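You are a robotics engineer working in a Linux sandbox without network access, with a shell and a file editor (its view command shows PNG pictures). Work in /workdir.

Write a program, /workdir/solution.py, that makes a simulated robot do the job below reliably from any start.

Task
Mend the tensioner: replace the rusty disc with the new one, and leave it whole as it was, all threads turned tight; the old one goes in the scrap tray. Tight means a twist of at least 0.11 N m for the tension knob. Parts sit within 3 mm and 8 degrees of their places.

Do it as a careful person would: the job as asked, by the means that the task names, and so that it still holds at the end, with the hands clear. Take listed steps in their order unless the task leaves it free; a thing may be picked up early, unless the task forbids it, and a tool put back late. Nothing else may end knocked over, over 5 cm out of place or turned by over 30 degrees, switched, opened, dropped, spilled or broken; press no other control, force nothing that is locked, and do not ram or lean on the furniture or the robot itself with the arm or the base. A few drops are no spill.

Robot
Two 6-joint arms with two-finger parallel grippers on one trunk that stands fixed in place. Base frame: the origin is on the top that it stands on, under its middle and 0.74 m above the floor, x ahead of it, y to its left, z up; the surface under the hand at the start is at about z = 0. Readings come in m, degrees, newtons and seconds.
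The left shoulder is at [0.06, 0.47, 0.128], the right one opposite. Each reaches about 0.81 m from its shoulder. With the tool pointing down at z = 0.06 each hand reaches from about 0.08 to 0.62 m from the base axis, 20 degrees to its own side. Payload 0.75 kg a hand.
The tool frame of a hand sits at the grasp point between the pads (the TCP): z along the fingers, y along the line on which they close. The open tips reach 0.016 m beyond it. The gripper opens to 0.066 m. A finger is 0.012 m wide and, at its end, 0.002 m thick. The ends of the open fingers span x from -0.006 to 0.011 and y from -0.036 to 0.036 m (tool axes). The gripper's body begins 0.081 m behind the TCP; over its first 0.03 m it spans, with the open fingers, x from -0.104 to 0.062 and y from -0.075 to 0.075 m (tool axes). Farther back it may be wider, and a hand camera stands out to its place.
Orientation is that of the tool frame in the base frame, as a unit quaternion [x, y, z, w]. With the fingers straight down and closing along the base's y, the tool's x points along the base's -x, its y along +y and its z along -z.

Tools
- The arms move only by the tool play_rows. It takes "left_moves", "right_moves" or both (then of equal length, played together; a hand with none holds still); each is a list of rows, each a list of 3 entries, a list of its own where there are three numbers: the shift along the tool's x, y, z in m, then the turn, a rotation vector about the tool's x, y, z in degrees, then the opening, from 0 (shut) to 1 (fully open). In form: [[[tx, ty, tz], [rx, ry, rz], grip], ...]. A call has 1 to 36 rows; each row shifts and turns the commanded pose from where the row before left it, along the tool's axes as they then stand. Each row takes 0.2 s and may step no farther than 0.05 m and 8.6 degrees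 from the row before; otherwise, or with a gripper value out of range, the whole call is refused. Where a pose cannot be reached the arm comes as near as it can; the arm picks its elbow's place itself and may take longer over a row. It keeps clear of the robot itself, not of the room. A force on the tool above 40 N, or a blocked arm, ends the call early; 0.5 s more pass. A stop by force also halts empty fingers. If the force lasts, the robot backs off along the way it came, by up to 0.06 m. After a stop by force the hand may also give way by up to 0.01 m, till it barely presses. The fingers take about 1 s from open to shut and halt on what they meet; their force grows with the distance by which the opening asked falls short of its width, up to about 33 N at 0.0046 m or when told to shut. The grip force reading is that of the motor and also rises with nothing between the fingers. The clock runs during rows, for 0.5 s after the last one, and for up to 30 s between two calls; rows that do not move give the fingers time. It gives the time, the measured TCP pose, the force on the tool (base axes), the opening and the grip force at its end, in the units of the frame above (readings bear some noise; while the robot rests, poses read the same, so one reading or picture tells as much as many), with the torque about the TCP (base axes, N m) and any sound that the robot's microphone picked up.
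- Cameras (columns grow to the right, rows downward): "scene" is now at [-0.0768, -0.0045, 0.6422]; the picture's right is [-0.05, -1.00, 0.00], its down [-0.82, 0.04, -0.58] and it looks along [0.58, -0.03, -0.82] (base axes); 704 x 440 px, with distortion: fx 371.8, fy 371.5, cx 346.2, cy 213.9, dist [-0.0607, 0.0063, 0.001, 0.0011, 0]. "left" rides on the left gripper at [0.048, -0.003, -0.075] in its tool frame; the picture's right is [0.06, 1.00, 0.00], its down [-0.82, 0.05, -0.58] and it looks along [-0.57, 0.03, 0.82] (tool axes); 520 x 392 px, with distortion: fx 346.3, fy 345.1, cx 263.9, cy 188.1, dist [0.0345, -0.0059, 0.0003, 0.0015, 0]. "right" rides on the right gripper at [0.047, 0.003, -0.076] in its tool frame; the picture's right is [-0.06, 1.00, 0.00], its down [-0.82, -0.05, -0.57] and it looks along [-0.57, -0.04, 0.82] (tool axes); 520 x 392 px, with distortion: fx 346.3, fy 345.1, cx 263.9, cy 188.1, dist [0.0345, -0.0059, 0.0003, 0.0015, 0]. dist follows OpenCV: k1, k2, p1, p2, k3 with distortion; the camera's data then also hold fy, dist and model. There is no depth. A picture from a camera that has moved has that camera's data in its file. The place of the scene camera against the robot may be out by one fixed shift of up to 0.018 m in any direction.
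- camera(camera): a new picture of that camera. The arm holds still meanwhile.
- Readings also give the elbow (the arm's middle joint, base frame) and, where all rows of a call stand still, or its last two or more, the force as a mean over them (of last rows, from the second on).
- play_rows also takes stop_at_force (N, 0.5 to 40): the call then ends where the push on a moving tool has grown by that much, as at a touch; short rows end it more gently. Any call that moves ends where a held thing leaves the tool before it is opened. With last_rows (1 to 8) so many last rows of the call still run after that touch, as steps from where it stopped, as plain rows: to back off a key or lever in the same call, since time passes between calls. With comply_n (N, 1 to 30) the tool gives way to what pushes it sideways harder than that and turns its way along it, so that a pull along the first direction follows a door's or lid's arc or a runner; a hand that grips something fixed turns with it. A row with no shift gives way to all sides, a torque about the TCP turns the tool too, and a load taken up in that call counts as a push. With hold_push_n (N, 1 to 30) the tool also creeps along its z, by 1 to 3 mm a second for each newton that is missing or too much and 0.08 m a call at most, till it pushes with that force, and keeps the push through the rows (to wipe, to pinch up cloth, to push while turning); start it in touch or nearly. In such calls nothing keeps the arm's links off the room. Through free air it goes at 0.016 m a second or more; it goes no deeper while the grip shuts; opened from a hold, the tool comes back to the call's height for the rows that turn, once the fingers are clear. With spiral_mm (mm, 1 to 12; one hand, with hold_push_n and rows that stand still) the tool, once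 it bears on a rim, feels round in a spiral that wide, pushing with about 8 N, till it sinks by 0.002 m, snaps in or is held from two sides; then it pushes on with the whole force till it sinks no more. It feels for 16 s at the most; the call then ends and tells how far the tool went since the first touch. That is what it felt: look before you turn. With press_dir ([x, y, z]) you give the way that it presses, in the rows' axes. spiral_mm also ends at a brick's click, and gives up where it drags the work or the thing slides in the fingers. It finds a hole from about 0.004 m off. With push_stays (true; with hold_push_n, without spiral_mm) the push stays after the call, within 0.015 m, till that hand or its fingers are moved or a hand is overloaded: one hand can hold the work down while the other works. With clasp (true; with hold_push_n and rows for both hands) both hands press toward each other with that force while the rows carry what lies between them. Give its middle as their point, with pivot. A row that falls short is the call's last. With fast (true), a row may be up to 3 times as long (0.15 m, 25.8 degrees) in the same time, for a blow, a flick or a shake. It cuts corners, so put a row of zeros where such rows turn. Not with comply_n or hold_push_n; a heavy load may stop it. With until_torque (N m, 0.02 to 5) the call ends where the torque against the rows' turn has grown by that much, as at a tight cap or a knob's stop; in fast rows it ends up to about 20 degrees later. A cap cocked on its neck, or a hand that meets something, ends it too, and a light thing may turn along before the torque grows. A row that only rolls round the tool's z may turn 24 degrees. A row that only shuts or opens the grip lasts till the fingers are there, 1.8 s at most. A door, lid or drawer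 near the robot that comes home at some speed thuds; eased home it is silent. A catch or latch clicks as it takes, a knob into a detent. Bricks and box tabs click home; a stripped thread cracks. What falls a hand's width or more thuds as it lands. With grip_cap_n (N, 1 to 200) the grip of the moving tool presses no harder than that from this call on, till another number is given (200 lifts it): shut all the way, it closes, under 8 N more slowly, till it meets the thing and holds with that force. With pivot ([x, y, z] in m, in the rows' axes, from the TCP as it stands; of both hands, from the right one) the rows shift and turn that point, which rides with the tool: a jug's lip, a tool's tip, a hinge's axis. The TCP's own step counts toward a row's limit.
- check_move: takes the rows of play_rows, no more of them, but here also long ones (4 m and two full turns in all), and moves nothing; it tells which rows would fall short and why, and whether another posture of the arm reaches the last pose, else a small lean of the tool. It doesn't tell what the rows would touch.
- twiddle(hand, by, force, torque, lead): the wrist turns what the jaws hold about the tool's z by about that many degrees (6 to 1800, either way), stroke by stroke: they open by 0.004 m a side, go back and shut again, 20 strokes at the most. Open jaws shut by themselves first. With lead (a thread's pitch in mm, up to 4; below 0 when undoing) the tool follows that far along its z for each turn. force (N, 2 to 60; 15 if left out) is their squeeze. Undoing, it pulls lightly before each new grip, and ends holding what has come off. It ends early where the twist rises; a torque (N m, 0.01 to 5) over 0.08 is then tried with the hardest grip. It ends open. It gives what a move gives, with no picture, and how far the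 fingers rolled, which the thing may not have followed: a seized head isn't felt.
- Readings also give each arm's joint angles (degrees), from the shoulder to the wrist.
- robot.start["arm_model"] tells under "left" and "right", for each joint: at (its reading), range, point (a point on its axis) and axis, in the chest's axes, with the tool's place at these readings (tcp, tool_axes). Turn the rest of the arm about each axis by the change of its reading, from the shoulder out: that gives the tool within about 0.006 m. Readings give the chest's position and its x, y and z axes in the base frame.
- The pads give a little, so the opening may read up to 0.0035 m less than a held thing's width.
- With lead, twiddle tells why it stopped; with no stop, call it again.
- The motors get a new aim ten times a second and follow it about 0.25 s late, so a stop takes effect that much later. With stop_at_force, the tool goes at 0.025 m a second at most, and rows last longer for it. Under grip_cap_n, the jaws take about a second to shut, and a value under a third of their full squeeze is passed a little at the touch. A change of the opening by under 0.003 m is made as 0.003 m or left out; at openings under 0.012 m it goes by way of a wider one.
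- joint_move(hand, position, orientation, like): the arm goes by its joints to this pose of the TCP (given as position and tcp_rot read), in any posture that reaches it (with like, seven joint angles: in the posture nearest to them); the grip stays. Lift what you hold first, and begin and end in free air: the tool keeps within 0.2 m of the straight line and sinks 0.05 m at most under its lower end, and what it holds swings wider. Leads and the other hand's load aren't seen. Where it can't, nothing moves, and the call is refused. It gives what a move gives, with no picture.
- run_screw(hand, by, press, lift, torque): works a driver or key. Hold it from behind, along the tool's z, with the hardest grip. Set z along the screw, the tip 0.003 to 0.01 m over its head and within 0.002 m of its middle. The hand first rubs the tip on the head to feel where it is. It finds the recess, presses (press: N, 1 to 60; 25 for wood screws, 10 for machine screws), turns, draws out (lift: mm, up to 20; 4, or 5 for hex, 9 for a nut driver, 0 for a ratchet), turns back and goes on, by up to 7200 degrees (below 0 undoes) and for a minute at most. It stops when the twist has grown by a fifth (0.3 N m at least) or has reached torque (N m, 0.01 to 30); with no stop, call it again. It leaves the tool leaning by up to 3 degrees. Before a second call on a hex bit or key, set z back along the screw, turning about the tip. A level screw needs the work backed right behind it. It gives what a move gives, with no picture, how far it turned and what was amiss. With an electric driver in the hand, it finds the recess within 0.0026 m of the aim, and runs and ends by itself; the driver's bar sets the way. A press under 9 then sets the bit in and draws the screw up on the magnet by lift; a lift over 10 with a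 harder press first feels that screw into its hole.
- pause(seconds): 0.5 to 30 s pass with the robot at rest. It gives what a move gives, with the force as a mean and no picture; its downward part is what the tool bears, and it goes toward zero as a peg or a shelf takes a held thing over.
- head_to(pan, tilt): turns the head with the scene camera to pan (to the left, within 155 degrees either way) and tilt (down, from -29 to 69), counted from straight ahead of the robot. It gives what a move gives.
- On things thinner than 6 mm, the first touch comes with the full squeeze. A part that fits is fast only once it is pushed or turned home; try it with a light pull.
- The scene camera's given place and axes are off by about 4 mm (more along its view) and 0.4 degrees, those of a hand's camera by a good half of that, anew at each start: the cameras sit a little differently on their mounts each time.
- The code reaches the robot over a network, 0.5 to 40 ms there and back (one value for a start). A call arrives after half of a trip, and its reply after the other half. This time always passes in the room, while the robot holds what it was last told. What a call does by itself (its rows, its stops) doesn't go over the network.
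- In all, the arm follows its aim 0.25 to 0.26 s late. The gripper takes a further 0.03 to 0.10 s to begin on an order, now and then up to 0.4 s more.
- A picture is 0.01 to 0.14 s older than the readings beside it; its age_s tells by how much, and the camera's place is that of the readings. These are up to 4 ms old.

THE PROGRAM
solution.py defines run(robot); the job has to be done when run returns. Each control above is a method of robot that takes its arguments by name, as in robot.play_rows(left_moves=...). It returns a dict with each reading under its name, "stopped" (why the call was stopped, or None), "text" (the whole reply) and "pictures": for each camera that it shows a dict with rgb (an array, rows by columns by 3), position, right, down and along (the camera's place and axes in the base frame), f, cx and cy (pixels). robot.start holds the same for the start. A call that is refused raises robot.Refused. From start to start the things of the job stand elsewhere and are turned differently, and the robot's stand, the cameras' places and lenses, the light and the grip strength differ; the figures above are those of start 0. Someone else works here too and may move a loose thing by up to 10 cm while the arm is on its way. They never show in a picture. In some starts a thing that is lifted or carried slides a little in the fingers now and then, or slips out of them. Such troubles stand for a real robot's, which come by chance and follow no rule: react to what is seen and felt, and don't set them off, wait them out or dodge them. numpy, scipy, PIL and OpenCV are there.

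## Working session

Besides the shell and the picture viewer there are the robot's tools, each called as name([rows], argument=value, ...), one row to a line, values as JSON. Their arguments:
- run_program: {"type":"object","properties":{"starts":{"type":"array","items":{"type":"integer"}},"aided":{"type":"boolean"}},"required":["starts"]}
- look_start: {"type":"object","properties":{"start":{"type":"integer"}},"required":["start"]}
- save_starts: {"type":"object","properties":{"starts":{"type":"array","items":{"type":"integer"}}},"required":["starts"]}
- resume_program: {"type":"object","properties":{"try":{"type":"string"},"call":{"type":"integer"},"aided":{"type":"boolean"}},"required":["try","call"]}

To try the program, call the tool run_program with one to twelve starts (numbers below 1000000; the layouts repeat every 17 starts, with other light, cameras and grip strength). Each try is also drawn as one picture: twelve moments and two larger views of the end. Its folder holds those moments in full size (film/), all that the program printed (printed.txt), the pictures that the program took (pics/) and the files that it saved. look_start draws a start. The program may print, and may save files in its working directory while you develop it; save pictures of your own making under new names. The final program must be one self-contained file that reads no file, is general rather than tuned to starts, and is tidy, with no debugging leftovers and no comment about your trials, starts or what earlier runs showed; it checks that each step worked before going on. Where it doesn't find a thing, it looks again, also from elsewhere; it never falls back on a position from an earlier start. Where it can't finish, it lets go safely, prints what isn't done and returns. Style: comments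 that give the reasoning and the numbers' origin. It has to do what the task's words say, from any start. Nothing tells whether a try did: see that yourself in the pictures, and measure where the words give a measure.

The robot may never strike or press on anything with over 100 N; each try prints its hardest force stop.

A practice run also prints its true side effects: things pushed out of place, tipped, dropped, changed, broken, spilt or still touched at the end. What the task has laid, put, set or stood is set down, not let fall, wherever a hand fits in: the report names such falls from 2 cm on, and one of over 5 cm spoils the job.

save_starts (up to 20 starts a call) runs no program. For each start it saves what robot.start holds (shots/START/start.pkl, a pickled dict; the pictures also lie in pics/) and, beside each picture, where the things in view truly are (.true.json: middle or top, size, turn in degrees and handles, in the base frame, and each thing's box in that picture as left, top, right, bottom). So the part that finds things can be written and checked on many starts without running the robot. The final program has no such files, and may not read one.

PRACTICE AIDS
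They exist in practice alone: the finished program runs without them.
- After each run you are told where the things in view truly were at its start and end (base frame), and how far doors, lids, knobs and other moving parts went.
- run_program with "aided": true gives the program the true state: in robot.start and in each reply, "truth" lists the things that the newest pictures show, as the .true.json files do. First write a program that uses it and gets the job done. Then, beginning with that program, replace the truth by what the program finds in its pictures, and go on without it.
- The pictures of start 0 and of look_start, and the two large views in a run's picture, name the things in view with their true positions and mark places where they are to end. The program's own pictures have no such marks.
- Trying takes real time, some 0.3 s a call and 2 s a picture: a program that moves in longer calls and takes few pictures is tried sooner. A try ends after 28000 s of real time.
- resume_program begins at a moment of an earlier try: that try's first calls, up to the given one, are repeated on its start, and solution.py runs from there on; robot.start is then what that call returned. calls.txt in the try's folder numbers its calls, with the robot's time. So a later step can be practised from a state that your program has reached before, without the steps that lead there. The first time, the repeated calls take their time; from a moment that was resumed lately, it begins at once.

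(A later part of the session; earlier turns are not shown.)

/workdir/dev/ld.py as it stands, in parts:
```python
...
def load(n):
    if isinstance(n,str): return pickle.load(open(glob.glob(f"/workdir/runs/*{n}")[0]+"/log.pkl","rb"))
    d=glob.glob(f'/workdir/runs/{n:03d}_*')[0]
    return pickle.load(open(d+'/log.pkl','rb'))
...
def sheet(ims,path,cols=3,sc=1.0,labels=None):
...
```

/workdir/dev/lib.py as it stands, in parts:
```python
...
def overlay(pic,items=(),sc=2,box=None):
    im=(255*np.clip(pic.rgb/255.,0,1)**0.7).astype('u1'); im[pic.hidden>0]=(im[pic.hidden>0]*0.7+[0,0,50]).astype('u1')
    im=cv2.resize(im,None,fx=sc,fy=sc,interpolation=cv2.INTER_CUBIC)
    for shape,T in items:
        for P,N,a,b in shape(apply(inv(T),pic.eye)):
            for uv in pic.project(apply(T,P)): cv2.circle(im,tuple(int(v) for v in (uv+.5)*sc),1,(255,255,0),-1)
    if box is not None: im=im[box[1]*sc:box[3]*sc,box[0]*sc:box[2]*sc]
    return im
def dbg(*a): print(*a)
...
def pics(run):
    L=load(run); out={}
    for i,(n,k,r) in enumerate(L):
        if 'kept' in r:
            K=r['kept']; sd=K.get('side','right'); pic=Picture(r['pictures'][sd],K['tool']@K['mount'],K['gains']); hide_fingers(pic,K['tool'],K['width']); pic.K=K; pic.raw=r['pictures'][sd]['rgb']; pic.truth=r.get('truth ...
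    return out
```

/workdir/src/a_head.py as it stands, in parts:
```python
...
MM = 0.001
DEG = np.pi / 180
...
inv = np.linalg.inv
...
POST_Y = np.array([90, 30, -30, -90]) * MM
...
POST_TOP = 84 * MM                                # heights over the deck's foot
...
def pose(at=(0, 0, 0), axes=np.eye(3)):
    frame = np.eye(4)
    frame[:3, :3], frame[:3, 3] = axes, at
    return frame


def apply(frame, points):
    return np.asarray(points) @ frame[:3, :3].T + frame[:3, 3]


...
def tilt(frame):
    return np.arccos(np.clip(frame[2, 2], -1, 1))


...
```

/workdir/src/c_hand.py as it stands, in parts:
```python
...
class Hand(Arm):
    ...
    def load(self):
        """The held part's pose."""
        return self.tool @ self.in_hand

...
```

run_program(starts=[100,101,102,103,104,105,106,107,108,109,110,111], aided=true)

```text
start 100: the program ran to its end; ended at 438 s after 283 calls; force stops 0; side effects: none; picture: runs/016_start100/film.png
truly, at the start (base frame, m): tensioner deck middle [0.265, -0.09, 0.051], turned -90.0 degrees; disc middle [0.265, 0.0, 0.053], turned -90.0 degrees; disc middle [0.265, 0.0, 0.057], turned -90.0 degrees; spring cup middle [0.265, 0.0, 0.062], turned -90.0 degrees; tension spring middle [0.265, 0.0, 0.071], turned -90.0 degrees; disc middle [0.265, -0.06, 0.053], turned -90.0 degrees; disc middle [0.265, -0.06, 0.057], turned -90.0 degrees; spring cup middle [0.265, -0.06, 0.062], turned -90.0 degrees; tension spring middle [0.265, -0.06, 0.071], turned -90.0 degrees; disc middle [0.265, -0.12, 0.053], turned -90.0 degrees; new disc middle [0.227, -0.234, 0.021], turned 91.0 degrees; spring cup middle [0.265, -0.12, 0.062], turned -90.0 degrees; disc middle [0.265, -0.18, 0.053], turned -90.0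 degrees; disc middle [0.265, -0.18, 0.057], turned -90.0 degrees; spring cup middle [0.265, -0.18, 0.062], turned -90.0 degrees; tension knob middle [0.265, 0.0, 0.09], turned -90.0 degrees
truly, at the end (base frame, m): tensioner deck middle [0.265, -0.09, 0.051], turned -90.0 degrees; disc middle [0.265, 0.0, 0.053], turned -90.0 degrees; disc middle [0.265, 0.0, 0.057], turned -90.0 degrees; spring cup middle [0.265, 0.0, 0.062], turned -90.0 degrees; disc middle [0.265, -0.06, 0.053], turned -90.0 degrees; disc middle [0.265, -0.06, 0.057], turned -90.0 degrees; spring cup middle [0.265, -0.06, 0.062], turned -90.0 degrees; disc middle [0.265, -0.12, 0.053], turned -88.0 degrees; new disc middle [0.265, -0.12, 0.057], turned 35.0 degrees; spring cup middle [0.265, -0.121, 0.062], turned -62.0 degrees; disc middle [0.265, -0.18, 0.053], turned -90.0 degrees; disc middle [0.265, -0.18, 0.057], turned -90.0 degrees; spring cup middle [0.265, -0.18, 0.062], turned -90.0 degrees; tension spring middle [0.265, -0.18, 0.071], turned -90.0 degrees; tension knob middle [0.265, 0.0, 0.09], turned -90.0 degrees; tension knob middle [0.265, -0.06, 0.09], turned -90.0 degrees
Done.
calls 284 real 1372

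start 101: the program ran to its end; ended at 417 s after 285 calls; force stops 0; side effects: none; picture: runs/016_start101/film.png
truly, at the start (base frame, m): tensioner deck middle [0.315, -0.09, 0.051], turned -90.0 degrees; disc middle [0.315, 0.0, 0.057], turned -90.0 degrees; spring cup middle [0.315, 0.0, 0.062], turned -90.0 degrees; disc middle [0.315, -0.06, 0.057], turned -90.0 degrees; spring cup middle [0.315, -0.06, 0.062], turned -90.0 degrees; disc middle [0.315, -0.12, 0.053], turned -90.0 degrees; new disc middle [0.281, -0.282, 0.021], turned 93.0 degrees; spring cup middle [0.315, -0.12, 0.062], turned -90.0 degrees; tension spring middle [0.315, -0.12, 0.071], turned -90.0 degrees; disc middle [0.315, -0.18, 0.053], turned -90.0 degrees; disc middle [0.315, -0.18, 0.057], turned -90.0 degrees; spring cup middle [0.315, -0.18, 0.062], turned -90.0 degrees; tension knob middle [0.315, 0.0, 0.09], turned -90.0 degrees; tension knob middle [0.315, -0.06, 0.09], turned -90.0 degrees; tension knob middle [0.315, -0.12, 0.09], turned -90.0 degrees; tension knob middle [0.315, -0.18, 0.09], turned -90.0 degrees
truly, at the end (base frame, m): tensioner deck middle [0.315, -0.09, 0.051], turned -90.0 degrees; disc middle [0.315, 0.0, 0.057], turned -90.0 degrees; spring cup middle [0.315, 0.0, 0.062], turned -90.0 degrees; disc middle [0.315, -0.06, 0.057], turned -90.0 degrees; spring cup middle [0.315, -0.06, 0.062], turned -90.0 degrees; new disc middle [0.315, -0.12, 0.057], turned 92.0 degrees; spring cup middle [0.314, -0.12, 0.062], turned -90.0 degrees; disc middle [0.314, -0.18, 0.053], turned -90.0 degrees; disc middle [0.314, -0.18, 0.057], turned -90.0 degrees; spring cup middle [0.314, -0.18, 0.062], turned -90.0 degrees; tension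 spring middle [0.314, -0.18, 0.071], turned -90.0 degrees; tension knob middle [0.315, 0.0, 0.09], turned -90.0 degrees; tension knob middle [0.315, -0.06, 0.09], turned -90.0 degrees; tension knob middle [0.315, -0.12, 0.09], turned -143.0 degrees; tension knob middle [0.314, -0.18, 0.09], turned -90.0 degrees; rusty disc middle [0.286, 0.135, 0.015], turned -90.0 degrees
Done.
calls 286 real 1315

start 102: the program ran to its end; ended at 457 s after 304 calls; force stops 0; side effects: none; picture: runs/016_start102/film.png
truly, at the start (base frame, m): tensioner deck middle [0.315, -0.04, 0.051], turned -90.0 degrees; disc middle [0.315, 0.05, 0.053], turned -90.0 degrees; disc middle [0.315, 0.05, 0.057], turned -90.0 degrees; spring cup middle [0.315, 0.05, 0.062], turned -90.0 degrees; disc middle [0.315, -0.01, 0.053], turned -90.0 degrees; disc middle [0.315, -0.01, 0.057], turned -90.0 degrees; spring cup middle [0.315, -0.01, 0.062], turned -90.0 degrees; tension spring middle [0.315, -0.01, 0.071], turned -90.0 degrees; disc middle [0.315, -0.07, 0.053], turned -90.0 degrees; new disc middle [0.256, -0.211, 0.021], turned 89.0 degrees; spring cup middle [0.315, -0.07, 0.062], turned -90.0 degrees; tension spring middle [0.315, -0.07, 0.071], turned -90.0 degrees; disc middle [0.315, -0.13, 0.053], turned -90.0 degrees; disc middle [0.315, -0.13, 0.057], turned -90.0 degrees; spring cup middle [0.315, -0.13, 0.062], turned -90.0 degrees; tension spring middle [0.315, -0.13, 0.071], turned -90.0 degrees
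truly, at the end (base frame, m): tensioner deck middle [0.316, -0.039, 0.051], turned -90.0 degrees; disc middle [0.315, 0.051, 0.053], turned -90.0 degrees; disc middle [0.315, 0.051, 0.057], turned -90.0 degrees; spring cup middle [0.316, 0.051, 0.062], turned -90.0 degrees; disc middle [0.316, -0.009, 0.053], turned -90.0 degrees; disc middle [0.316, -0.009, 0.057], turned -90.0 degrees; spring cup middle [0.316, -0.009, 0.062], turned -90.0 degrees; disc middle [0.315, -0.069, 0.053], turned -90.0 degrees; new disc middle [0.316, -0.069, 0.057], turned 73.0 degrees; spring cup middle [0.316, -0.069, 0.062], turned -71.0 degrees; disc middle [0.316, -0.129, 0.053], turned -90.0 degrees; disc middle [0.316, -0.129, 0.057], turned -90.0 degrees; spring cup middle [0.316, -0.129, 0.062], turned -90.0 degrees; tension knob middle [0.315, 0.051, 0.09], turned -90.0 degrees; tension knob middle [0.316, -0.009, 0.09], turned -90.0 degrees; tension knob middle [0.316, -0.069, 0.09], turned -171.0 degrees
Hitch: the rusty disc slipped.
Done.
calls 305 real 1427

start 103: the program ran to its end; ended at 423 s after 280 calls; force stops 0; side effects: none; picture: runs/016_start103/film.png
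truly, at the start (base frame, m): tensioner deck middle [0.265, -0.09, 0.051], turned -90.0 degrees; disc middle [0.265, 0.0, 0.053], turned -90.0 degrees; disc middle [0.265, 0.0, 0.057], turned -90.0 degrees; spring cup middle [0.265, 0.0, 0.062], turned -90.0 degrees; disc middle [0.265, -0.06, 0.053], turned -90.0 degrees; disc middle [0.265, -0.06, 0.057], turned -90.0 degrees; spring cup middle [0.265, -0.06, 0.062], turned -90.0 degrees; disc middle [0.265, -0.12, 0.053], turned -90.0 degrees; new disc middle [0.227, -0.265, 0.021], turned 93.0 degrees; spring cup middle [0.265, -0.12, 0.062], turned -90.0 degrees; disc middle [0.265, -0.18, 0.053], turned -90.0 degrees; disc middle [0.265, -0.18, 0.057], turned -90.0 degrees; spring cup middle [0.265, -0.18, 0.062], turned -90.0 degrees; tension knob middle [0.265, 0.0, 0.09], turned -90.0 degrees; tension knob middle [0.265, -0.06, 0.09], turned -90.0 degrees; tension knob middle [0.265, -0.12, 0.09], turned -90.0 degrees
truly, at the end (base frame, m): tensioner deck middle [0.266, -0.09, 0.051], turned -90.0 degrees; disc middle [0.265, 0.0, 0.053], turned -90.0 degrees; disc middle [0.265, 0.0, 0.057], turned -90.0 degrees; spring cup middle [0.265, 0.0, 0.062], turned -90.0 degrees; disc middle [0.266, -0.06, 0.053], turned -90.0 degrees; disc middle [0.266, -0.06, 0.057], turned -90.0 degrees; spring cup middle [0.266, -0.06, 0.062], turned -90.0 degrees; disc middle [0.266, -0.12, 0.053], turned -90.0 degrees; new disc middle [0.265, -0.121, 0.057], turned 65.0 degrees; spring cup middle [0.265, -0.121, 0.062], turned -91.0 degrees; disc middle [0.266, -0.18, 0.053], turned -90.0 degrees; disc middle [0.266, -0.18, 0.057], turned -90.0 degrees; spring cup middle [0.266, -0.18, 0.062], turned -90.0 degrees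; tension knob middle [0.265, 0.0, 0.09], turned -90.0 degrees; tension knob middle [0.266, -0.06, 0.09], turned -90.0 degrees; tension knob middle [0.266, -0.12, 0.09], turned -169.0 degrees
Done.
calls 281 real 1458

start 104: the program ran to its end; ended at 391 s after 273 calls; force stops 0; side effects: none; picture: runs/016_start104/film.png
truly, at the start (base frame, m): tensioner deck middle [0.265, -0.09, 0.051], turned -90.0 degrees; disc middle [0.265, 0.0, 0.053], turned -90.0 degrees; disc middle [0.265, 0.0, 0.057], turned -90.0 degrees; spring cup middle [0.265, 0.0, 0.062], turned -90.0 degrees; disc middle [0.265, -0.06, 0.053], turned -90.0 degrees; disc middle [0.265, -0.06, 0.057], turned -90.0 degrees; spring cup middle [0.265, -0.06, 0.062], turned -90.0 degrees; disc middle [0.265, -0.12, 0.053], turned -90.0 degrees; new disc middle [0.217, -0.256, 0.021], turned 89.0 degrees; spring cup middle [0.265, -0.12, 0.062], turned -90.0 degrees; disc middle [0.265, -0.18, 0.053], turned -90.0 degrees; disc middle [0.265, -0.18, 0.057], turned -90.0 degrees; spring cup middle [0.265, -0.18, 0.062], turned -90.0 degrees; tension knob middle [0.265, 0.0, 0.09], turned -90.0 degrees; tension knob middle [0.265, -0.06, 0.09], turned -90.0 degrees; tension knob middle [0.265, -0.12, 0.09], turned -90.0 degrees
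truly, at the end (base frame, m): tensioner deck middle [0.265, -0.09, 0.051], turned -90.0 degrees; disc middle [0.265, 0.0, 0.057], turned -90.0 degrees; spring cup middle [0.265, 0.0, 0.062], turned -90.0 degrees; disc middle [0.265, -0.06, 0.053], turned -90.0 degrees; disc middle [0.265, -0.06, 0.057], turned -90.0 degrees; spring cup middle [0.265, -0.06, 0.062], turned -90.0 degrees; disc middle [0.264, -0.12, 0.053], turned -90.0 degrees; new disc middle [0.265, -0.12, 0.057], turned 60.0 degrees; spring cup middle [0.264, -0.12, 0.062], turned -91.0 degrees; disc middle [0.264, -0.18, 0.053], turned -90.0 degrees; disc middle [0.264, -0.18, 0.057], turned -90.0 degrees; spring cup middle [0.264, -0.18, 0.062], turned -90.0 degrees; tension spring middle [0.264, -0.18, 0.071], turned -90.0 degrees; tension knob middle [0.265, 0.0, 0.09], turned -90.0 degrees; tension knob middle [0.265, -0.06, 0.09], turned -90.0 degrees; tension knob middle [0.265, -0.12, 0.09], turned -162.0 degrees
Done.
calls 274 real 1324

start 105: the program ran to its end; ended at 434 s after 294 calls; force stops 0; side effects: none; picture: runs/016_start105/film.png
truly, at the start (base frame, m): tensioner deck middle [0.315, -0.04, 0.051], turned -90.0 degrees; disc middle [0.315, 0.05, 0.053], turned -90.0 degrees; disc middle [0.315, 0.05, 0.057], turned -90.0 degrees; spring cup middle [0.315, 0.05, 0.062], turned -90.0 degrees; disc middle [0.315, -0.01, 0.053], turned -90.0 degrees; disc middle [0.315, -0.01, 0.057], turned -90.0 degrees; spring cup middle [0.315, -0.01, 0.062], turned -90.0 degrees; tension spring middle [0.315, -0.01, 0.071], turned -90.0 degrees; disc middle [0.315, -0.07, 0.053], turned -90.0 degrees; new disc middle [0.257, -0.28, 0.021], turned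 90.0 degrees; spring cup middle [0.315, -0.07, 0.062], turned -90.0 degrees; tension spring middle [0.315, -0.07, 0.071], turned -90.0 degrees; disc middle [0.315, -0.13, 0.053], turned -90.0 degrees; disc middle [0.315, -0.13, 0.057], turned -90.0 degrees; spring cup middle [0.315, -0.13, 0.062], turned -90.0 degrees; tension spring middle [0.315, -0.13, 0.071], turned -90.0 degrees
truly, at the end (base frame, m): tensioner deck middle [0.315, -0.039, 0.051], turned -90.0 degrees; disc middle [0.315, 0.051, 0.053], turned -90.0 degrees; disc middle [0.315, 0.051, 0.057], turned -90.0 degrees; spring cup middle [0.315, 0.051, 0.062], turned -90.0 degrees; disc middle [0.315, -0.009, 0.057], turned -90.0 degrees; spring cup middle [0.315, -0.009, 0.062], turned -90.0 degrees; new disc middle [0.315, -0.069, 0.057], turned 89.0 degrees; spring cup middle [0.315, -0.069, 0.062], turned -89.0 degrees; disc middle [0.315, -0.129, 0.057], turned -90.0 degrees; spring cup middle [0.315, -0.129, 0.062], turned -90.0 degrees; tension knob middle [0.315, 0.051, 0.09], turned -90.0 degrees; tension knob middle [0.315, -0.009, 0.09], turned -90.0 degrees; tension knob middle [0.315, -0.069, 0.09], turned -180.0 degrees; tension knob middle [0.315, -0.129, 0.09], turned -90.0 degrees; rusty disc middle [0.288, 0.144, 0.015], turned -2.0 degrees; scrap tray top [0.29, 0.139, 0.013], turned -90.0 degrees
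Done.
calls 295 real 1309

start 106: the program ran to its end; ended at 427 s after 276 calls; force stops 0; side effects: none; picture: runs/016_start106/film.png
truly, at the start (base frame, m): tensioner deck middle [0.215, -0.04, 0.051], turned -90.0 degrees; disc middle [0.215, 0.05, 0.057], turned -90.0 degrees; spring cup middle [0.215, 0.05, 0.062], turned -90.0 degrees; disc middle [0.215, -0.01, 0.057], turned -90.0 degrees; spring cup middle [0.215, -0.01, 0.062], turned -90.0 degrees; new disc middle [0.176, -0.23, 0.021], turned 90.0 degrees; spring cup middle [0.215, -0.07, 0.062], turned -90.0 degrees; disc middle [0.215, -0.13, 0.053], turned -90.0 degrees; disc middle [0.215, -0.13, 0.057], turned -90.0 degrees; spring cup middle [0.215, -0.13, 0.062], turned -90.0 degrees; tension knob middle [0.215, 0.05, 0.09], turned -90.0 degrees; tension knob middle [0.215, -0.01, 0.09], turned -90.0 degrees; tension knob middle [0.215, -0.07, 0.09], turned -90.0 degrees; tension knob middle [0.215, -0.13, 0.09], turned -90.0 degrees; rusty disc middle [0.215, -0.07, 0.057], turned -90.0 degrees; scrap tray top [0.193, 0.147, 0.013], turned -167.0 degrees
truly, at the end (base frame, m): tensioner deck middle [0.215, -0.04, 0.051], turned -90.0 degrees; disc middle [0.215, 0.05, 0.057], turned -90.0 degrees; spring cup middle [0.215, 0.05, 0.062], turned -90.0 degrees; disc middle [0.215, -0.01, 0.057], turned -90.0 degrees; spring cup middle [0.215, -0.01, 0.062], turned -90.0 degrees; new disc middle [0.215, -0.07, 0.057], turned 89.0 degrees; spring cup middle [0.215, -0.07, 0.062], turned -91.0 degrees; disc middle [0.215, -0.13, 0.057], turned -90.0 degrees; spring cup middle [0.215, -0.13, 0.062], turned -90.0 degrees; tension knob middle [0.215, 0.05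, 0.09], turned -90.0 degrees; tension knob middle [0.215, -0.01, 0.09], turned -90.0 degrees; tension knob middle [0.215, -0.07, 0.09], turned -177.0 degrees; tension knob middle [0.215, -0.13, 0.09], turned -90.0 degrees; rusty disc middle [0.193, 0.151, 0.015], turned -88.0 degrees; scrap tray top [0.193, 0.151, 0.013], turned -167.0 degrees; yellow t-shirt middle [0.359, 0.465, 0.036], its own corners (two of the hem, then the upper outer ends) [[0.355, 0.544, 0.005], [0.363, 0.472, 0.005], [0.261, 0.416, 0.005], [0.436, 0.52, 0.005]], the middle of its top edge [0.336, 0.381, 0.009], 21% lying open
Done.
calls 277 real 1368

start 107: the program ran to its end; ended at 439 s after 271 calls; force stops 0; side effects: none; picture: runs/016_start107/film.png
truly, at the start (base frame, m): tensioner deck middle [0.216, -0.039, 0.061], turned -93.0 degrees; disc middle [0.22, 0.051, 0.07], turned -93.0 degrees; disc middle [0.22, 0.051, 0.074], turned -93.0 degrees; spring cup middle [0.22, 0.05, 0.08], turned -93.0 degrees; disc middle [0.218, -0.009, 0.066], turned -93.0 degrees; disc middle [0.218, -0.01, 0.07], turned -93.0 degrees; spring cup middle [0.218, -0.01, 0.075], turned -93.0 degrees; disc middle [0.215, -0.068, 0.061], turned -92.0 degrees; new disc middle [0.156, -0.253, 0.021], turned 88.0 degrees; spring cup middle [0.215, -0.069, 0.07], turned -92.0 degrees; disc middle [0.212, -0.128, 0.056], turned -94.0 degrees; disc middle [0.212, -0.129, 0.06], turned -94.0 degrees; spring cup middle [0.212, -0.129, 0.065], turned -94.0 degrees; tension knob middle [0.222, 0.048, 0.108], turned -93.0 degrees; tension knob middle [0.219, -0.012, 0.103], turned -93.0 degrees; tension knob middle [0.217, -0.072, 0.098], turned -93.0 degrees
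truly, at the end (base frame, m): tensioner deck middle [0.219, -0.036, 0.061], turned -95.0 degrees; disc middle [0.227, 0.054, 0.07], turned -96.0 degrees; disc middle [0.227, 0.053, 0.074], turned -96.0 degrees; spring cup middle [0.227, 0.053, 0.08], turned -96.0 degrees; tension spring middle [0.227, 0.052, 0.088], turned -96.0 degrees; disc middle [0.221, -0.006, 0.066], turned -96.0 degrees; disc middle [0.221, -0.007, 0.07], turned -96.0 degrees; spring cup middle [0.222, -0.007, 0.075], turned -96.0 degrees; disc middle [0.215, -0.066, 0.061], turned -95.0 degrees; new disc middle [0.217, -0.066, 0.065], turned 87.0 degrees; spring cup middle [0.217, -0.067, 0.07], turned -95.0 degrees; disc middle [0.21, -0.125, 0.056], turned -97.0 degrees; disc middle [0.21, -0.125, 0.06], turned -97.0 degrees; spring cup middle [0.21, -0.126, 0.066], turned -97.0 degrees; tension knob middle [0.229, 0.05, 0.108], turned -95.0 degrees; tension knob middle [0.223, -0.009, 0.103], turned -95.0 degrees
Done.
calls 272 real 1393

start 108: the program ran to its end; ended at 425 s after 287 calls; force stops 0; side effects: none; picture: runs/016_start108/film.png
truly, at the start (base frame, m): tensioner deck middle [0.265, -0.04, 0.051], turned -90.0 degrees; disc middle [0.265, 0.05, 0.053], turned -90.0 degrees; disc middle [0.265, 0.05, 0.057], turned -90.0 degrees; spring cup middle [0.265, 0.05, 0.062], turned -90.0 degrees; disc middle [0.265, -0.01, 0.053], turned -90.0 degrees; disc middle [0.265, -0.01, 0.057], turned -90.0 degrees; spring cup middle [0.265, -0.01, 0.062], turned -90.0 degrees; disc middle [0.265, -0.07, 0.053], turned -90.0 degrees; new disc middle [0.213, -0.182, 0.021], turned 89.0 degrees; spring cup middle [0.265, -0.07, 0.062], turned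 -90.0 degrees; tension spring middle [0.265, -0.07, 0.071], turned -90.0 degrees; disc middle [0.265, -0.13, 0.053], turned -90.0 degrees; disc middle [0.265, -0.13, 0.057], turned -90.0 degrees; spring cup middle [0.265, -0.13, 0.062], turned -90.0 degrees; tension spring middle [0.265, -0.13, 0.071], turned -90.0 degrees; tension knob middle [0.265, 0.05, 0.09], turned -90.0 degrees
truly, at the end (base frame, m): tensioner deck middle [0.265, -0.04, 0.051], turned -90.0 degrees; disc middle [0.265, 0.05, 0.053], turned -90.0 degrees; disc middle [0.265, 0.05, 0.057], turned -90.0 degrees; spring cup middle [0.265, 0.05, 0.062], turned -90.0 degrees; disc middle [0.265, -0.01, 0.053], turned -90.0 degrees; disc middle [0.265, -0.01, 0.057], turned -90.0 degrees; spring cup middle [0.265, -0.01, 0.062], turned -90.0 degrees; disc middle [0.265, -0.07, 0.053], turned -91.0 degrees; new disc middle [0.264, -0.069, 0.057], turned 59.0 degrees; spring cup middle [0.265, -0.07, 0.062], turned -141.0 degrees; disc middle [0.265, -0.13, 0.053], turned -90.0 degrees; disc middle [0.265, -0.13, 0.057], turned -90.0 degrees; spring cup middle [0.265, -0.13, 0.062], turned -90.0 degrees; tension knob middle [0.265, 0.05, 0.09], turned -90.0 degrees; tension knob middle [0.265, -0.01, 0.09], turned -90.0 degrees; tension knob middle [0.265, -0.07, 0.09], turned -171.0 degrees
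Done.
calls 288 real 1440

start 109: the program ran to its end; ended at 441 s after 298 calls; force stops 0; side effects: none; picture: runs/016_start109/film.png
truly, at the start (base frame, m): tensioner deck middle [0.274, -0.092, 0.055], turned -86.0 degrees; disc middle [0.269, -0.002, 0.058], turned -86.0 degrees; disc middle [0.269, -0.002, 0.062], turned -86.0 degrees; spring cup middle [0.27, -0.002, 0.067], turned -86.0 degrees; tension spring middle [0.271, -0.002, 0.075], turned -86.0 degrees; disc middle [0.273, -0.062, 0.058], turned -86.0 degrees; disc middle [0.273, -0.062, 0.062], turned -86.0 degrees; spring cup middle [0.274, -0.062, 0.067], turned -86.0 degrees; tension spring middle [0.275, -0.062, 0.075], turned -86.0 degrees; disc middle [0.277, -0.122, 0.058], turned -86.0 degrees; new disc middle [0.235, -0.222, 0.023], turned 87.0 degrees; spring cup middle [0.278, -0.122, 0.067], turned -86.0 degrees; tension spring middle [0.279, -0.121, 0.075], turned -86.0 degrees; disc middle [0.28, -0.182, 0.058], turned -86.0 degrees; disc middle [0.281, -0.182, 0.062], turned -86.0 degrees; spring cup middle [0.282, -0.182, 0.067], turned -86.0 degrees
truly, at the end (base frame, m): tensioner deck middle [0.284, -0.068, 0.051], turned -80.0 degrees; disc middle [0.268, 0.021, 0.053], turned -80.0 degrees; disc middle [0.268, 0.021, 0.057], turned -80.0 degrees; spring cup middle [0.268, 0.021, 0.062], turned -80.0 degrees; disc middle [0.279, -0.038, 0.053], turned -80.0 degrees; disc middle [0.279, -0.038, 0.057], turned -80.0 degrees; spring cup middle [0.279, -0.038, 0.062], turned -80.0 degrees; disc middle [0.289, -0.097, 0.053], turned -78.0 degrees; new disc middle [0.289, -0.097, 0.057], turned 83.0 degrees; spring cup middle [0.289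, -0.097, 0.062], turned -81.0 degrees; disc middle [0.3, -0.156, 0.053], turned -80.0 degrees; disc middle [0.3, -0.156, 0.057], turned -80.0 degrees; spring cup middle [0.3, -0.156, 0.062], turned -80.0 degrees; tension spring middle [0.3, -0.156, 0.071], turned -80.0 degrees; tension knob middle [0.268, 0.021, 0.09], turned -80.0 degrees; tension knob middle [0.279, -0.038, 0.09], turned -80.0 degrees
Done.
calls 299 real 1448

start 110: the program ran to its end; ended at 488 s after 306 calls; force stops 0; side effects: none; picture: runs/016_start110/film.png
truly, at the start (base frame, m): tensioner deck middle [0.315, -0.041, 0.059], turned -90.0 degrees; disc middle [0.315, 0.049, 0.068], turned -90.0 degrees; disc middle [0.315, 0.048, 0.072], turned -90.0 degrees; spring cup middle [0.315, 0.048, 0.078], turned -90.0 degrees; tension spring middle [0.315, 0.047, 0.086], turned -90.0 degrees; disc middle [0.315, -0.011, 0.064], turned -90.0 degrees; disc middle [0.315, -0.011, 0.068], turned -90.0 degrees; spring cup middle [0.315, -0.012, 0.073], turned -90.0 degrees; tension spring middle [0.315, -0.012, 0.082], turned -90.0 degrees; disc middle [0.315, -0.071, 0.059], turned -90.0 degrees; new disc middle [0.277, -0.289, 0.021], turned 90.0 degrees; spring cup middle [0.315, -0.072, 0.069], turned -90.0 degrees; tension spring middle [0.315, -0.072, 0.077], turned -90.0 degrees; disc middle [0.315, -0.13, 0.055], turned -90.0 degrees; disc middle [0.315, -0.131, 0.059], turned -90.0 degrees; spring cup middle [0.315, -0.131, 0.064], turned -90.0 degrees
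truly, at the end (base frame, m): tensioner deck middle [0.313, -0.043, 0.059], turned -90.0 degrees; disc middle [0.312, 0.046, 0.072], turned -90.0 degrees; spring cup middle [0.312, 0.046, 0.078], turned -90.0 degrees; disc middle [0.313, -0.013, 0.068], turned -90.0 degrees; spring cup middle [0.313, -0.014, 0.073], turned -90.0 degrees; new disc middle [0.313, -0.073, 0.063], turned 91.0 degrees; spring cup middle [0.348, -0.105, 0.048], turned -132.0 degrees; tension spring middle [0.403, -0.094, 0.02], turned -129.0 degrees; disc middle [0.313, -0.133, 0.059], turned -90.0 degrees; spring cup middle [0.313, -0.133, 0.064], turned -90.0 degrees; tension knob middle [0.312, 0.044, 0.106], turned -90.0 degrees; tension knob middle [0.313, -0.016, 0.101], turned -90.0 degrees; tension knob middle [0.313, -0.076, 0.096], turned -142.0 degrees; tension knob middle [0.313, -0.136, 0.092], turned -90.0 degrees; rusty disc middle [0.309, 0.14, 0.015], turned -4.0 degrees; scrap tray top [0.303, 0.131, 0.013], turned -90.0 degrees
Done.
calls 307 real 1471

start 111: the program ran to its end; ended at 418 s after 288 calls; force stops 0; side effects: none; picture: runs/016_start111/film.png
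truly, at the start (base frame, m): tensioner deck middle [0.265, -0.09, 0.051], turned -90.0 degrees; disc middle [0.265, 0.0, 0.053], turned -90.0 degrees; disc middle [0.265, 0.0, 0.057], turned -90.0 degrees; spring cup middle [0.265, 0.0, 0.062], turned -90.0 degrees; disc middle [0.265, -0.06, 0.053], turned -90.0 degrees; disc middle [0.265, -0.06, 0.057], turned -90.0 degrees; spring cup middle [0.265, -0.06, 0.062], turned -90.0 degrees; disc middle [0.265, -0.12, 0.053], turned -90.0 degrees; new disc middle [0.184, -0.271, 0.021], turned 85.0 degrees; spring cup middle [0.265, -0.12, 0.062], turned -90.0 degrees; disc middle [0.265, -0.18, 0.053], turned -90.0 degrees; disc middle [0.265, -0.18, 0.057], turned -90.0 degrees; spring cup middle [0.265, -0.18, 0.062], turned -90.0 degrees; tension knob middle [0.265, 0.0, 0.09], turned -90.0 degrees; tension knob middle [0.265, -0.06, 0.09], turned -90.0 degrees; tension knob middle [0.265, -0.12, 0.09], turned -90.0 degrees
truly, at the end (base frame, m): tensioner deck middle [0.266, -0.089, 0.051], turned -90.0 degrees; disc middle [0.266, 0.001, 0.053], turned -90.0 degrees; disc middle [0.266, 0.001, 0.057], turned -90.0 degrees; spring cup middle [0.266, 0.001, 0.062], turned -90.0 degrees; disc middle [0.266, -0.059, 0.053], turned -90.0 degrees; disc middle [0.266, -0.059, 0.057], turned -90.0 degrees; spring cup middle [0.266, -0.059, 0.062], turned -90.0 degrees; disc middle [0.266, -0.119, 0.053], turned -88.0 degrees; new disc middle [0.266, -0.118, 0.057], turned 83.0 degrees; spring cup middle [0.266, -0.118, 0.062], turned -87.0 degrees; disc middle [0.266, -0.179, 0.053], turned -90.0 degrees; disc middle [0.266, -0.179, 0.057], turned -90.0 degrees; spring cup middle [0.266, -0.179, 0.062], turned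 -90.0 degrees; tension knob middle [0.266, 0.001, 0.09], turned -90.0 degrees; tension knob middle [0.266, -0.059, 0.09], turned -90.0 degrees; tension knob middle [0.266, -0.119, 0.09], turned -165.0 degrees
Done.
calls 289 real 1355
```

```bash
cd /workdir
sed -n '/step 6/,/step 8/p' runs/016_start110/dbg.txt | cut -c1-200; grep -v "       move" runs/016_start102/dbg.txt | sed -n '/step 4/,/step 5/p' | head -12 | cut -c1-170
cat > /tmp/v1.py <<'E'
import sys; sys.path.insert(0,'/workdir/dev')
from lib import *
P=pics('016_start110')
idx=[i for i in P if P[i].K['held']=='spring cup' and i>150]
idx+= [min(i for i in P if i>idx[-1])]
print(idx)
ims=[overlay(P[i],[],1)[20:300,110:420] for i in idx]
sheet(ims,'/tmp/a.png',4,1.3,[str(i) for i in idx])
E
python /tmp/v1.py
```

```text
176 === step 6 292.5
176   fetch spring cup right [0.4256, -0.0599, 0.0099] 88.9826 0.0115
177        move r 27 [-0.48 -0.01 -0.72] F [-1.1 -1.4 -0.4] 
178   seen spring cup 9.872 [-0.18 -0.43 -0.  ] 25 0.52
179        move r 7 [ 1.03  0.46 -1.52] F [ 0.7  0.3 -0.7] 
180   seen spring cup 9.8647 [ 0.01 -0.39 -0.01] 20 0.42
181        move r 6 [ 0.24 -0.63 -1.23] F [-3.  -3.1 -0.7] 
182   seen spring cup 9.7619 [-0.09  0.68 -0.1 ] 28 0.58
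183        move r 4 [0.55 0.25 1.37] F [2.3 3.5 0. ] 
184        move r 4 [0.25 0.75 0.97] F [-3.  -3.3 -0.9] 
185        move r 4 [ 0.15 -0.65  0.17] F [1.4 1.1 0.3] 
187   grip spring cup 307.7 [-0.05 -0.85  0.17] w 0.0186 F [-0.4 -1.6 -1. ]
188        move r 8 [-0.3 -0.6  3.8] F [ 0.7  1.4 -0.7] *
189   in hand [ 4.2   0.   19.17] [ 4.96 -0.28 19.35] 14 0.4
190        move r 31 [-0.27 -0.75 -0.49] F [-0.6 -0.5  0.4] 
191   deck [ 0.27 -0.22 -0.11] [ 0.07 -0.   -0.06] 86 0.53 [nan  1.  1.]
191   in hand [ 4.96 -0.28 19.35] [ 4.77 -0.34 19.3 ] 14 0.4
192        move r 5 [-0.24 -0.5  -0.3 ] F [ 0.5  0.4 -0.5] 
194        move r 7 [-1.93 -0.18 -4.36] F [ 0.6 -0.5 14.1] *
194   probe spring cup 2.7397
196        move r 7 [-1.46  0.59 -8.53] F [ 0.9 -3.4 11.3] *
198        move r 7 [-1.82  1.01 -8.37] F [ 1.1 -4.  13.3] *
200        move r 7 [ -2.18   1.32 -11.13] F [ 1.  -5.8 15.4] *
202        move r 7 [ -2.97   1.11 -10.86] F [ 0.7 -5.1 14.7] *
204        move r 7 [ -3.26   1.12 -11.7 ] F [-0.3 -5.4 13.6] *
206        move r 7 [ -3.05   1.16 -11.79] F [-0.9 -6.8 12.9] *
207   seated spring cup 13.4734 36.0
210        move r 7 [1.43 1.95 0.31] F [-1.9 -1.4 -0.3] 
211 === step 7 339.1
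211   fetch knob right [0.4182, -0.1192, 0.0107] 88.9248 0.0133
212        move r 27 [ 0.13 -1.29  0.84] F [2.2 1.7 0.5] 
213   seen knob 10.7834 [0.36 0.03 0.05] 36 0.75
214        move r 7 [ 1.1  -0.26 -0.01] F [ 0.5  0.8 -0.2] 
215   seen knob 10.861 [-0.19  0.04  0.08] 31 0.65
216        move r 5 [ 1.3  -1.02  0.77] F [ 0.1  0.2 -0.4] 
217   seen knob 10.9854 [0.   0.12 0.12] 19 0.4
218        move r 4 [0.8  1.01 0.7 ] F [-2.5 -2.1 -1.1] 
219        move r 4 [-0.9   0.01 -2.2 ] F [ 0.1  0.6 -0.1] 
220        move r 4 [-0.3  -0.29  0.8 ] F [0.2 0.6 0.5] 
222   grip knob 354.2 [-0.1  -0.39  0.8 ] w 0.0262 F [2.  1.6 0.6]
223        move r 8 [ 0.5 -0.2  3.2] F [3.  1.3 0.1] *
224   in hand [ 0.47  0.   18.05] [ 0.87 -0.02 18.06] 16 0.46
225        move r 31 [ 0.83 -1.14  0.25] F [0.2 3.  0.6] 
226   deck [-0.25  0.7   0.1 ] [-0.05 -0.   -0.08] 56 0.42 [nan 1.  0.9]
226   in hand [ 0.87 -0.02 18.06] [ 0.54 -0.12 18.44] 19 0.54
227        move r 5 [ 0.58  1.21 -0.23] F [-1.5 -2.4 -1.8] 
228        move r 4 [ 0.18 -1.09  0.57] F [-0.2 -0.6 -0.9] 
229        move r 4 [-1.22  0.71  1.17] F [0.8 0.8 0. ] 
230        move r 4 [ 1.08 -0.39  2.07] F [1.8 2.5 0.3] 
232        move r 6 [ 0.49  0.02 -2.19] F [-0.8 -2.3 11.3] *
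232   probe knob 4.8108
234 === step 8 371.6
85 === step 4 136.0
87   deck [-0.29  0.02  0.07] [-0.    0.   -0.14] 69 0.52 [nan 1.  0.9]
93   grip rusty disc 149.4 [-0.37  0.55 -0.27] w 0.0297 F [-0.6 -0.6 -0.1]
95   lower disc 0.36923212
96 !! play_rows 153.3 ['stopped in row 6 (right hand): the held thing left the tool; the commanded pose is now the measured one']
96 HITCH the rusty disc slipped
102   skew right [-0.24 -1.42 -0.27] [ 0.    0.   -1.83] [0.25 0.36 0.74] [0. 0. 1. 0.]
104   skew right [-0.38 -1.46 -0.31] [ 0.    0.   -1.86] [0.48 0.17 0.03] [0. 0. 1. 0.]
106   skew right [ 0.21 -1.35  0.15] [ 0.    0.   -0.58] [ 0.25  0.27 -1.28] [0. 0. 1. 0.]
106   survey [0.3156, -0.0423, 0.009] [0.0, 0.0, 0.3871] tray [0.291, 0.207, 0.013] new [0.256, -0.216, 0.019]
110   deck [0.2  0.45 0.13] [-0.   -0.    0.33] 53 0.48 [nan  1.  1.]
114   grip rusty disc 179.6 [ 0.19  0.84 -0.25] w 0.0288 F [-1.9 -1.5  0.2]
[189, 191, 193, 195, 208, 211]
```

View /tmp/a.png

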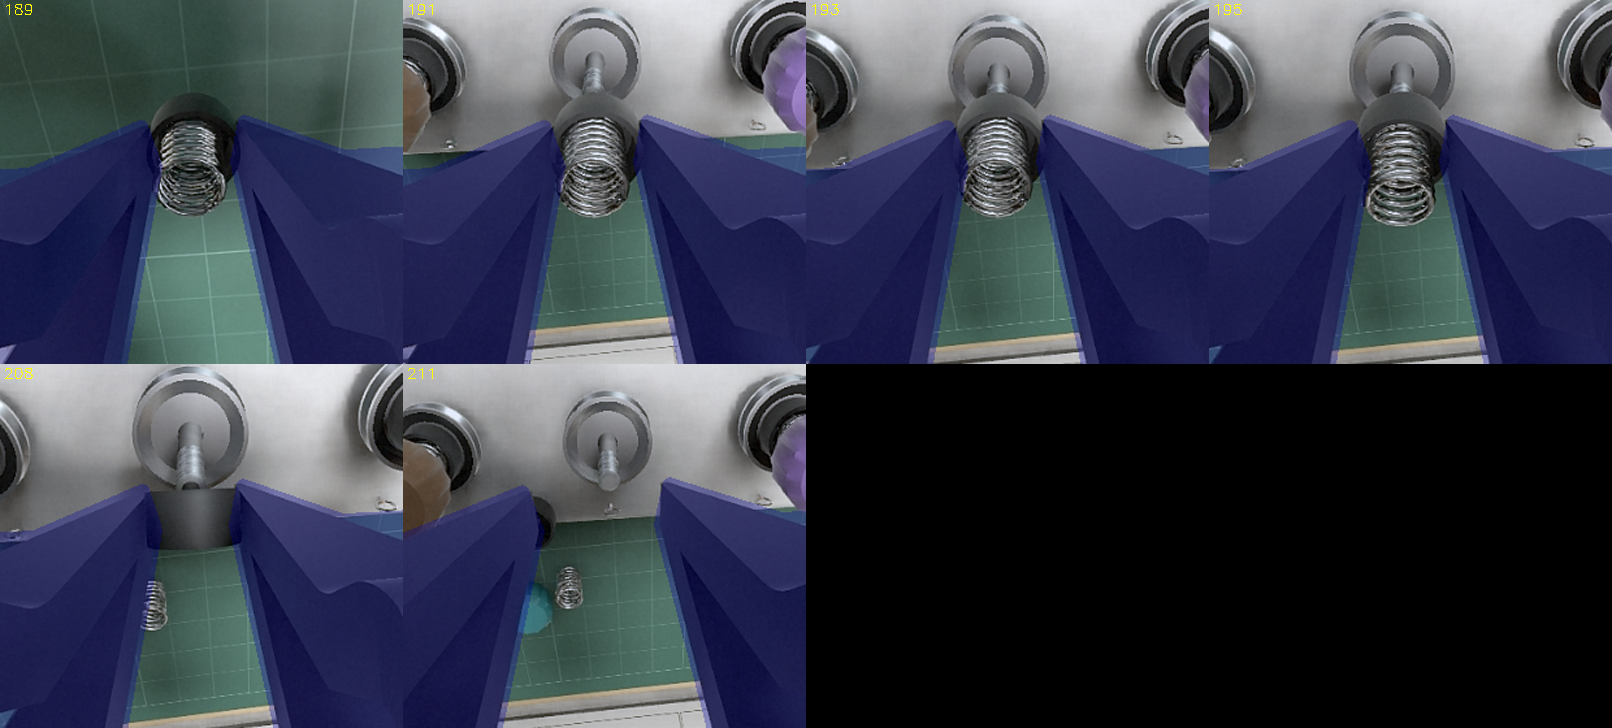

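```bash
cd /workdir && cat > /tmp/v6.py <<'E'
import sys; sys.path.insert(0,'/workdir/dev')
from lib import *
import os,re
rows=[]
for run in sorted(os.listdir('/workdir/runs')):
    if not run.startswith(('014','016')): continue
    txt=open(f'/workdir/runs/{run}/dbg.txt').read().split('\n')
    if not any('probe' in l for l in txt): continue
    P=pics(run); L=load(run)
    for l in txt:
        if ' probe ' in l:
            i=int(l.split()[0]); a,b=P[i-1],P[i+1]; name=a.K['held']
            def rel(p): 
                post=p.K['deck']@pose((0,POST_Y[2],POST_TOP)); return apply(inv(post),(p.K['tool']@p.K['in_hand'])[:3,3])/MM
            seat=[x for x in txt if 'seated' in x and int(x.split()[0])>i]
            end=rel(P[int(seat[0].split()[0])+1]) if name!='knob' else np.zeros(3)
            ih=a.K['in_hand']; endp=P[int(seat[0].split()[0])+1] if name!='knob' else b
            post=endp.K['deck']@pose((0,POST_Y[2],POST_TOP)); end=apply(inv(post),(endp.K['tool']@ih)[:3,3])/MM
            rows.append((name,f"{run[2:3]}/{run[9:]:4s} before {rel(a).round(1)} after {rel(b).round(1)} F {L[i][2]['right_contact_force']} end {end.round(1)} ih {(ih[:3,3]/MM).round(1)} tilt {tilt(a.K['deck'])/DEG:.0f}"))
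np.set_printoptions(suppress=True)
for n in ('new disc','spring cup','knob'):
    print(n)
    for k,r in rows:
        if k==n: print('  ',re.sub(r' +',' ',r))
E
python /tmp/v6.py
```

```text
new disc
   4/13 before [-0.3 -0.7 3. ] after [ 0.3 0.2 -6. ] F [0.2, 0.7, 1.8] end [ 0.4 -0.1 -37.4] ih [ 3.5 -0. 14.9] tilt 5
   4/14 before [ 0.7 -0.1 3.7] after [ 0.3 -1. -6.7] F [0.4, 1.4, 2.2] end [ 0.8 -1.2 -37.5] ih [ 4.1 -0.1 14.1] tilt 0
   4/2 before [-0. -0.7 4.4] after [-0.1 -0.2 -7.2] F [0.5, 1.1, 2.0] end [ -0.9 -0.5 -37.4] ih [ 3.9 0.1 13.7] tilt 0
   4/4 before [-0.1 0.4 4.8] after [-0.1 0.4 -7.3] F [-0.2, -0.2, 0.8] end [ 0.3 0.6 -37.6] ih [ 2.9 -0. 14.4] tilt 0
   4/7 before [0.6 0.2 3.7] after [-0.2 -0.5 -7. ] F [0.2, 1.7, 1.3] end [ -0.4 -0.5 -38.3] ih [ 3.4 -0. 14. ] tilt 0
   6/100 before [ 1.1 -0.3 4. ] after [ 1.9 0.7 -1.2] F [0.2, 0.4, 9.1] end [ -0.1 0.7 -38.4] ih [ 2.9 0.2 14.2] tilt 0
   6/101 before [-0.4 0.2 4.2] after [ 0. 0.3 -7.6] F [-0.3, 0.9, 1.6] end [ -0.1 -0.2 -38.1] ih [ 3.7 -0.1 13.9] tilt 0
   6/102 before [-0.3 0.3 3.8] after [-0.7 0.6 -6.4] F [0.6, -0.8, 1.8] end [ -0.6 0.4 -37.1] ih [ 3.8 -0. 14.3] tilt 0
   6/103 before [-0.8 -0.4 4.8] after [ 0.9 0.7 -6. ] F [-2.1, -0.9, 1.2] end [ 1. 0.4 -36.5] ih [ 3.2 -0. 14.2] tilt 0
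   6/104 before [-0.3 0. 3.6] after [-0.1 0.6 -6.4] F [0.0, 0.5, 1.3] end [ -0.4 0.7 -37.5] ih [ 3.3 0. 14.8] tilt 0
   6/105 before [ 0.3 -0.3 3.4] after [ 0.4 0.4 -7.5] F [-0.7, -0.7, 1.4] end [ 0.4 0.2 -37.8] ih [ 0.8 -0. 13.1] tilt 0
   6/106 before [-0.4 -0.6 4.3] after [-0.1 0.2 -6.9] F [-0.2, 0.8, 1.3] end [ 0.2 -0.1 -37.6] ih [ 3.9 -0.1 14.6] tilt 0
   6/107 before [-0.4 -0.2 4.4] after [-1.2 0.3 -7. ] F [-0.3, 0.2, 1.0] end [ 0.3 -0.3 -37.7] ih [ 3.3 -0.1 13.8] tilt 5
   6/108 before [0. 0.2 4. ] after [-0.8 0.2 -6.3] F [1.0, 0.2, 2.0] end [ -0.8 0.2 -37.4] ih [ 3.5 -0. 15. ] tilt 0
   6/109 before [ 0.1 -0.2 4.7] after [ 0.6 0.6 -6.2] F [1.0, -0.3, 1.4] end [ 0.3 0.8 -37.8] ih [ 5. -0. 14.6] tilt 0
   6/110 before [-0.1 0.8 4.6] after [-0.2 -0.3 -8.1] F [-0.2, 0.4, 0.2] end [ -0.5 -0.1 -38.7] ih [ 3.8 -0. 14.4] tilt 5
   6/111 before [ 0.4 -0.2 1.6] after [ 0.6 -0.3 -7.9] F [0.2, -1.0, 1.3] end [ 1.2 -0.6 -37.7] ih [ 3.7 -0. 14.5] tilt 0
spring cup
   4/13 before [-1.3 -0.6 2.3] after [ 0.3 -0.4 -7.4] F [1.3, 1.7, 2.3] end [ 0.7 -0.4 -37.2] ih [ 3.4 0.4 18.8] tilt 5
   4/14 before [0.5 0.8 5.3] after [ 1. 2.6 -2.5] F [0.2, 1.0, 16.8] end [ 0.9 0.5 -34.7] ih [ 1.6 0.1 20.2] tilt 0
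   4/2 before [-0.1 -0.7 4.2] after [-0.4 -0.5 -6.9] F [0.6, 0.4, 1.2] end [ -0.8 -0.6 -36.2] ih [ 4.6 -0.3 19.3] tilt 0
   4/4 before [ 0.1 -0.4 3.4] after [-0. -0.3 -8.1] F [-0.7, 0.9, 1.8] end [ 0.5 0.3 -34. ] ih [ 3.7 0.4 20.4] tilt 0
   4/7 before [0.3 0.4 4.5] after [ 0.3 -0.2 -6. ] F [0.3, -0.3, 1.9] end [ 0.2 -0.3 -35.6] ih [ 2.9 -0.7 19.5] tilt 0
   6/100 before [ 0.1 -0.2 3.7] after [-0.1 -0. -7. ] F [0.9, 0.2, 0.9] end [ -0.3 0. -35.3] ih [ 1.5 -0. 20. ] tilt 0
   6/101 before [-1. -0.2 2.9] after [-0.3 -1. -7.1] F [1.1, 0.9, 1.8] end [ -0.1 -0.6 -34.6] ih [ 2.4 -0.1 19.9] tilt 0
   6/102 before [ 0.3 -0.8 4.5] after [ 1.3 1. -0.6] F [-0.9, -0.8, 15.5] end [ 0.3 -0.5 -34.8] ih [ 3.1 -0.5 19.1] tilt 0
   6/103 before [ 0.6 -0.3 3.8] after [-0.4 -0.4 -9. ] F [0.4, -0.6, 1.0] end [ -0.2 -0.6 -36. ] ih [ 3. -0.2 20.3] tilt 0
   6/104 before [0.2 0.1 3.4] after [-0.7 -0. -7. ] F [0.2, 1.9, 2.4] end [ -0.9 -0.3 -34.8] ih [ 3.3 -0.2 19.6] tilt 0
   6/105 before [-1.4 -0.7 1.9] after [ 0.6 0. -6.8] F [-0.4, 0.5, 0.9] end [ 1.1 -0. -34.3] ih [ 2.4 0.2 19.9] tilt 0
   6/106 before [0.1 1. 3.9] after [ 0.5 0.2 -6.2] F [1.2, 2.0, 2.3] end [ 0.6 0.4 -36.1] ih [ 2.7 0.6 20. ] tilt 0
   6/107 before [0.1 0.8 4.1] after [ 0.1 -0.1 -7.1] F [1.0, 1.5, 1.9] end [ 0.7 0.1 -36.6] ih [ 2.5 0.2 20. ] tilt 5
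   6/108 before [ 0.1 -0.4 4.5] after [-0.8 -0.1 -6.8] F [-0.5, -0.3, 2.1] end [ -0.8 -0.3 -36. ] ih [ 5.9 -0.3 18.4] tilt 0
   6/109 before [0.1 0. 4. ] after [ 0.2 0.2 -7.2] F [0.2, 0.6, 1.3] end [ -0.2 0.5 -35.5] ih [ 4. 0. 19.3] tilt 0
   6/110 before [0.2 0.6 4.3] after [ 2.2 0.5 -2.7] F [0.6, -0.5, 14.1] end [ 5.7 0.6 -13.4] ih [ 4.8 -0.3 19.3] tilt 5
   6/111 before [0.9 1.5 5.4] after [ 0.1 -0. -7.8] F [-0.5, 1.2, 1.2] end [ 0.6 -0.6 -34.9] ih [ 2.7 -0.1 19.7] tilt 0
knob
   4/13 before [ 0.5 -0.1 4.2] after [ 0.5 -0.1 -6.2] F [-0.4, -2.9, 12.2] end [ 0.5 -0.1 -6.2] ih [ 0.6 -0. 19.2] tilt 5
   4/14 before [0.3 0.7 4.1] after [ 0.1 -0. -5.2] F [0.0, -0.2, 13.2] end [ 0.1 -0. -5.2] ih [ 0.1 -0.1 19.7] tilt 0
   4/2 before [0.3 0.1 3.7] after [ 0.2 -0.1 -5.9] F [1.8, 1.6, 5.4] end [ 0.2 -0.1 -5.9] ih [-0.2 0.2 19.7] tilt 0
   4/4 before [0.1 0.7 4.3] after [0.8 1.8 1.2] F [0.3, -2.5, 18.1] end [0.8 1.8 1.2] ih [ 1.6 -0.1 19.4] tilt 0
   4/7 before [0.2 0.5 2.7] after [ 0.2 -0.2 -6. ] F [0.7, 0.6, 8.5] end [ 0.2 -0.2 -6. ] ih [ 0.9 -0.1 19. ] tilt 0
   6/100 before [ 0.9 -0.3 4.1] after [-0.8 -0.1 -5.1] F [-2.2, -0.6, 11.0] end [-0.8 -0.1 -5.1] ih [ 0.3 -0.1 19.3] tilt 0
   6/101 before [1.3 0.2 5.5] after [-0.3 0.2 -5.1] F [-1.1, -1.9, 14.0] end [-0.3 0.2 -5.1] ih [ 0.5 -0.1 20.2] tilt 0
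   6/102 before [0.6 0. 4.3] after [-0.6 0. -5.2] F [-3.7, -3.8, 7.2] end [-0.6 0. -5.2] ih [-0.9 0.3 19.2] tilt 0
   6/103 before [-0.1 0.1 3.9] after [ 1.3 2.6 -1.4] F [0.5, -1.5, 14.0] end [ 1.3 2.6 -1.4] ih [ 0.6 -0. 20.6] tilt 0
   6/104 before [0.4 0.6 3.9] after [-0.7 -0.1 -6.2] F [0.9, -0.9, 10.4] end [-0.7 -0.1 -6.2] ih [ 0.3 -0.2 19.1] tilt 0
   6/105 before [-0.7 -0.6 3.8] after [-0.5 -0.4 -4.7] F [-2.4, -4.0, 10.6] end [-0.5 -0.4 -4.7] ih [-0.6 0.4 19.8] tilt 0
   6/106 before [0.4 0.7 5.3] after [-0.3 -0.3 -5.2] F [0.1, -1.7, 13.9] end [-0.3 -0.3 -5.2] ih [-0.2 -0.1 18.8] tilt 0
   6/107 before [-0.6 1. 3.8] after [ 0.3 0.3 -4.4] F [-1.0, -3.6, 11.6] end [ 0.3 0.3 -4.4] ih [-0.5 -0.1 19.1] tilt 5
   6/108 before [-0.5 0.1 3.7] after [ 0.2 -0.5 -5.5] F [1.6, -0.9, 10.5] end [ 0.2 -0.5 -5.5] ih [ 0.1 0. 20. ] tilt 0
   6/109 before [-0.1 -0.2 3.6] after [-0. 0.4 -5.1] F [-0.9, -1.0, 9.3] end [-0. 0.4 -5.1] ih [ 0.4 0.1 19.6] tilt 0
   6/110 before [-1.1 0.2 1.9] after [-0.5 0.2 -4.8] F [-0.8, -2.3, 11.3] end [-0.5 0.2 -4.8] ih [ 0.5 -0.1 18.4] tilt 5
   6/111 before [ 0.4 -0.1 3.4] after [ 0.1 -0.7 -5.4] F [-0.8, -1.8, 14.2] end [ 0.1 -0.7 -5.4] ih [-0.2 0.1 18.7] tilt 0
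```

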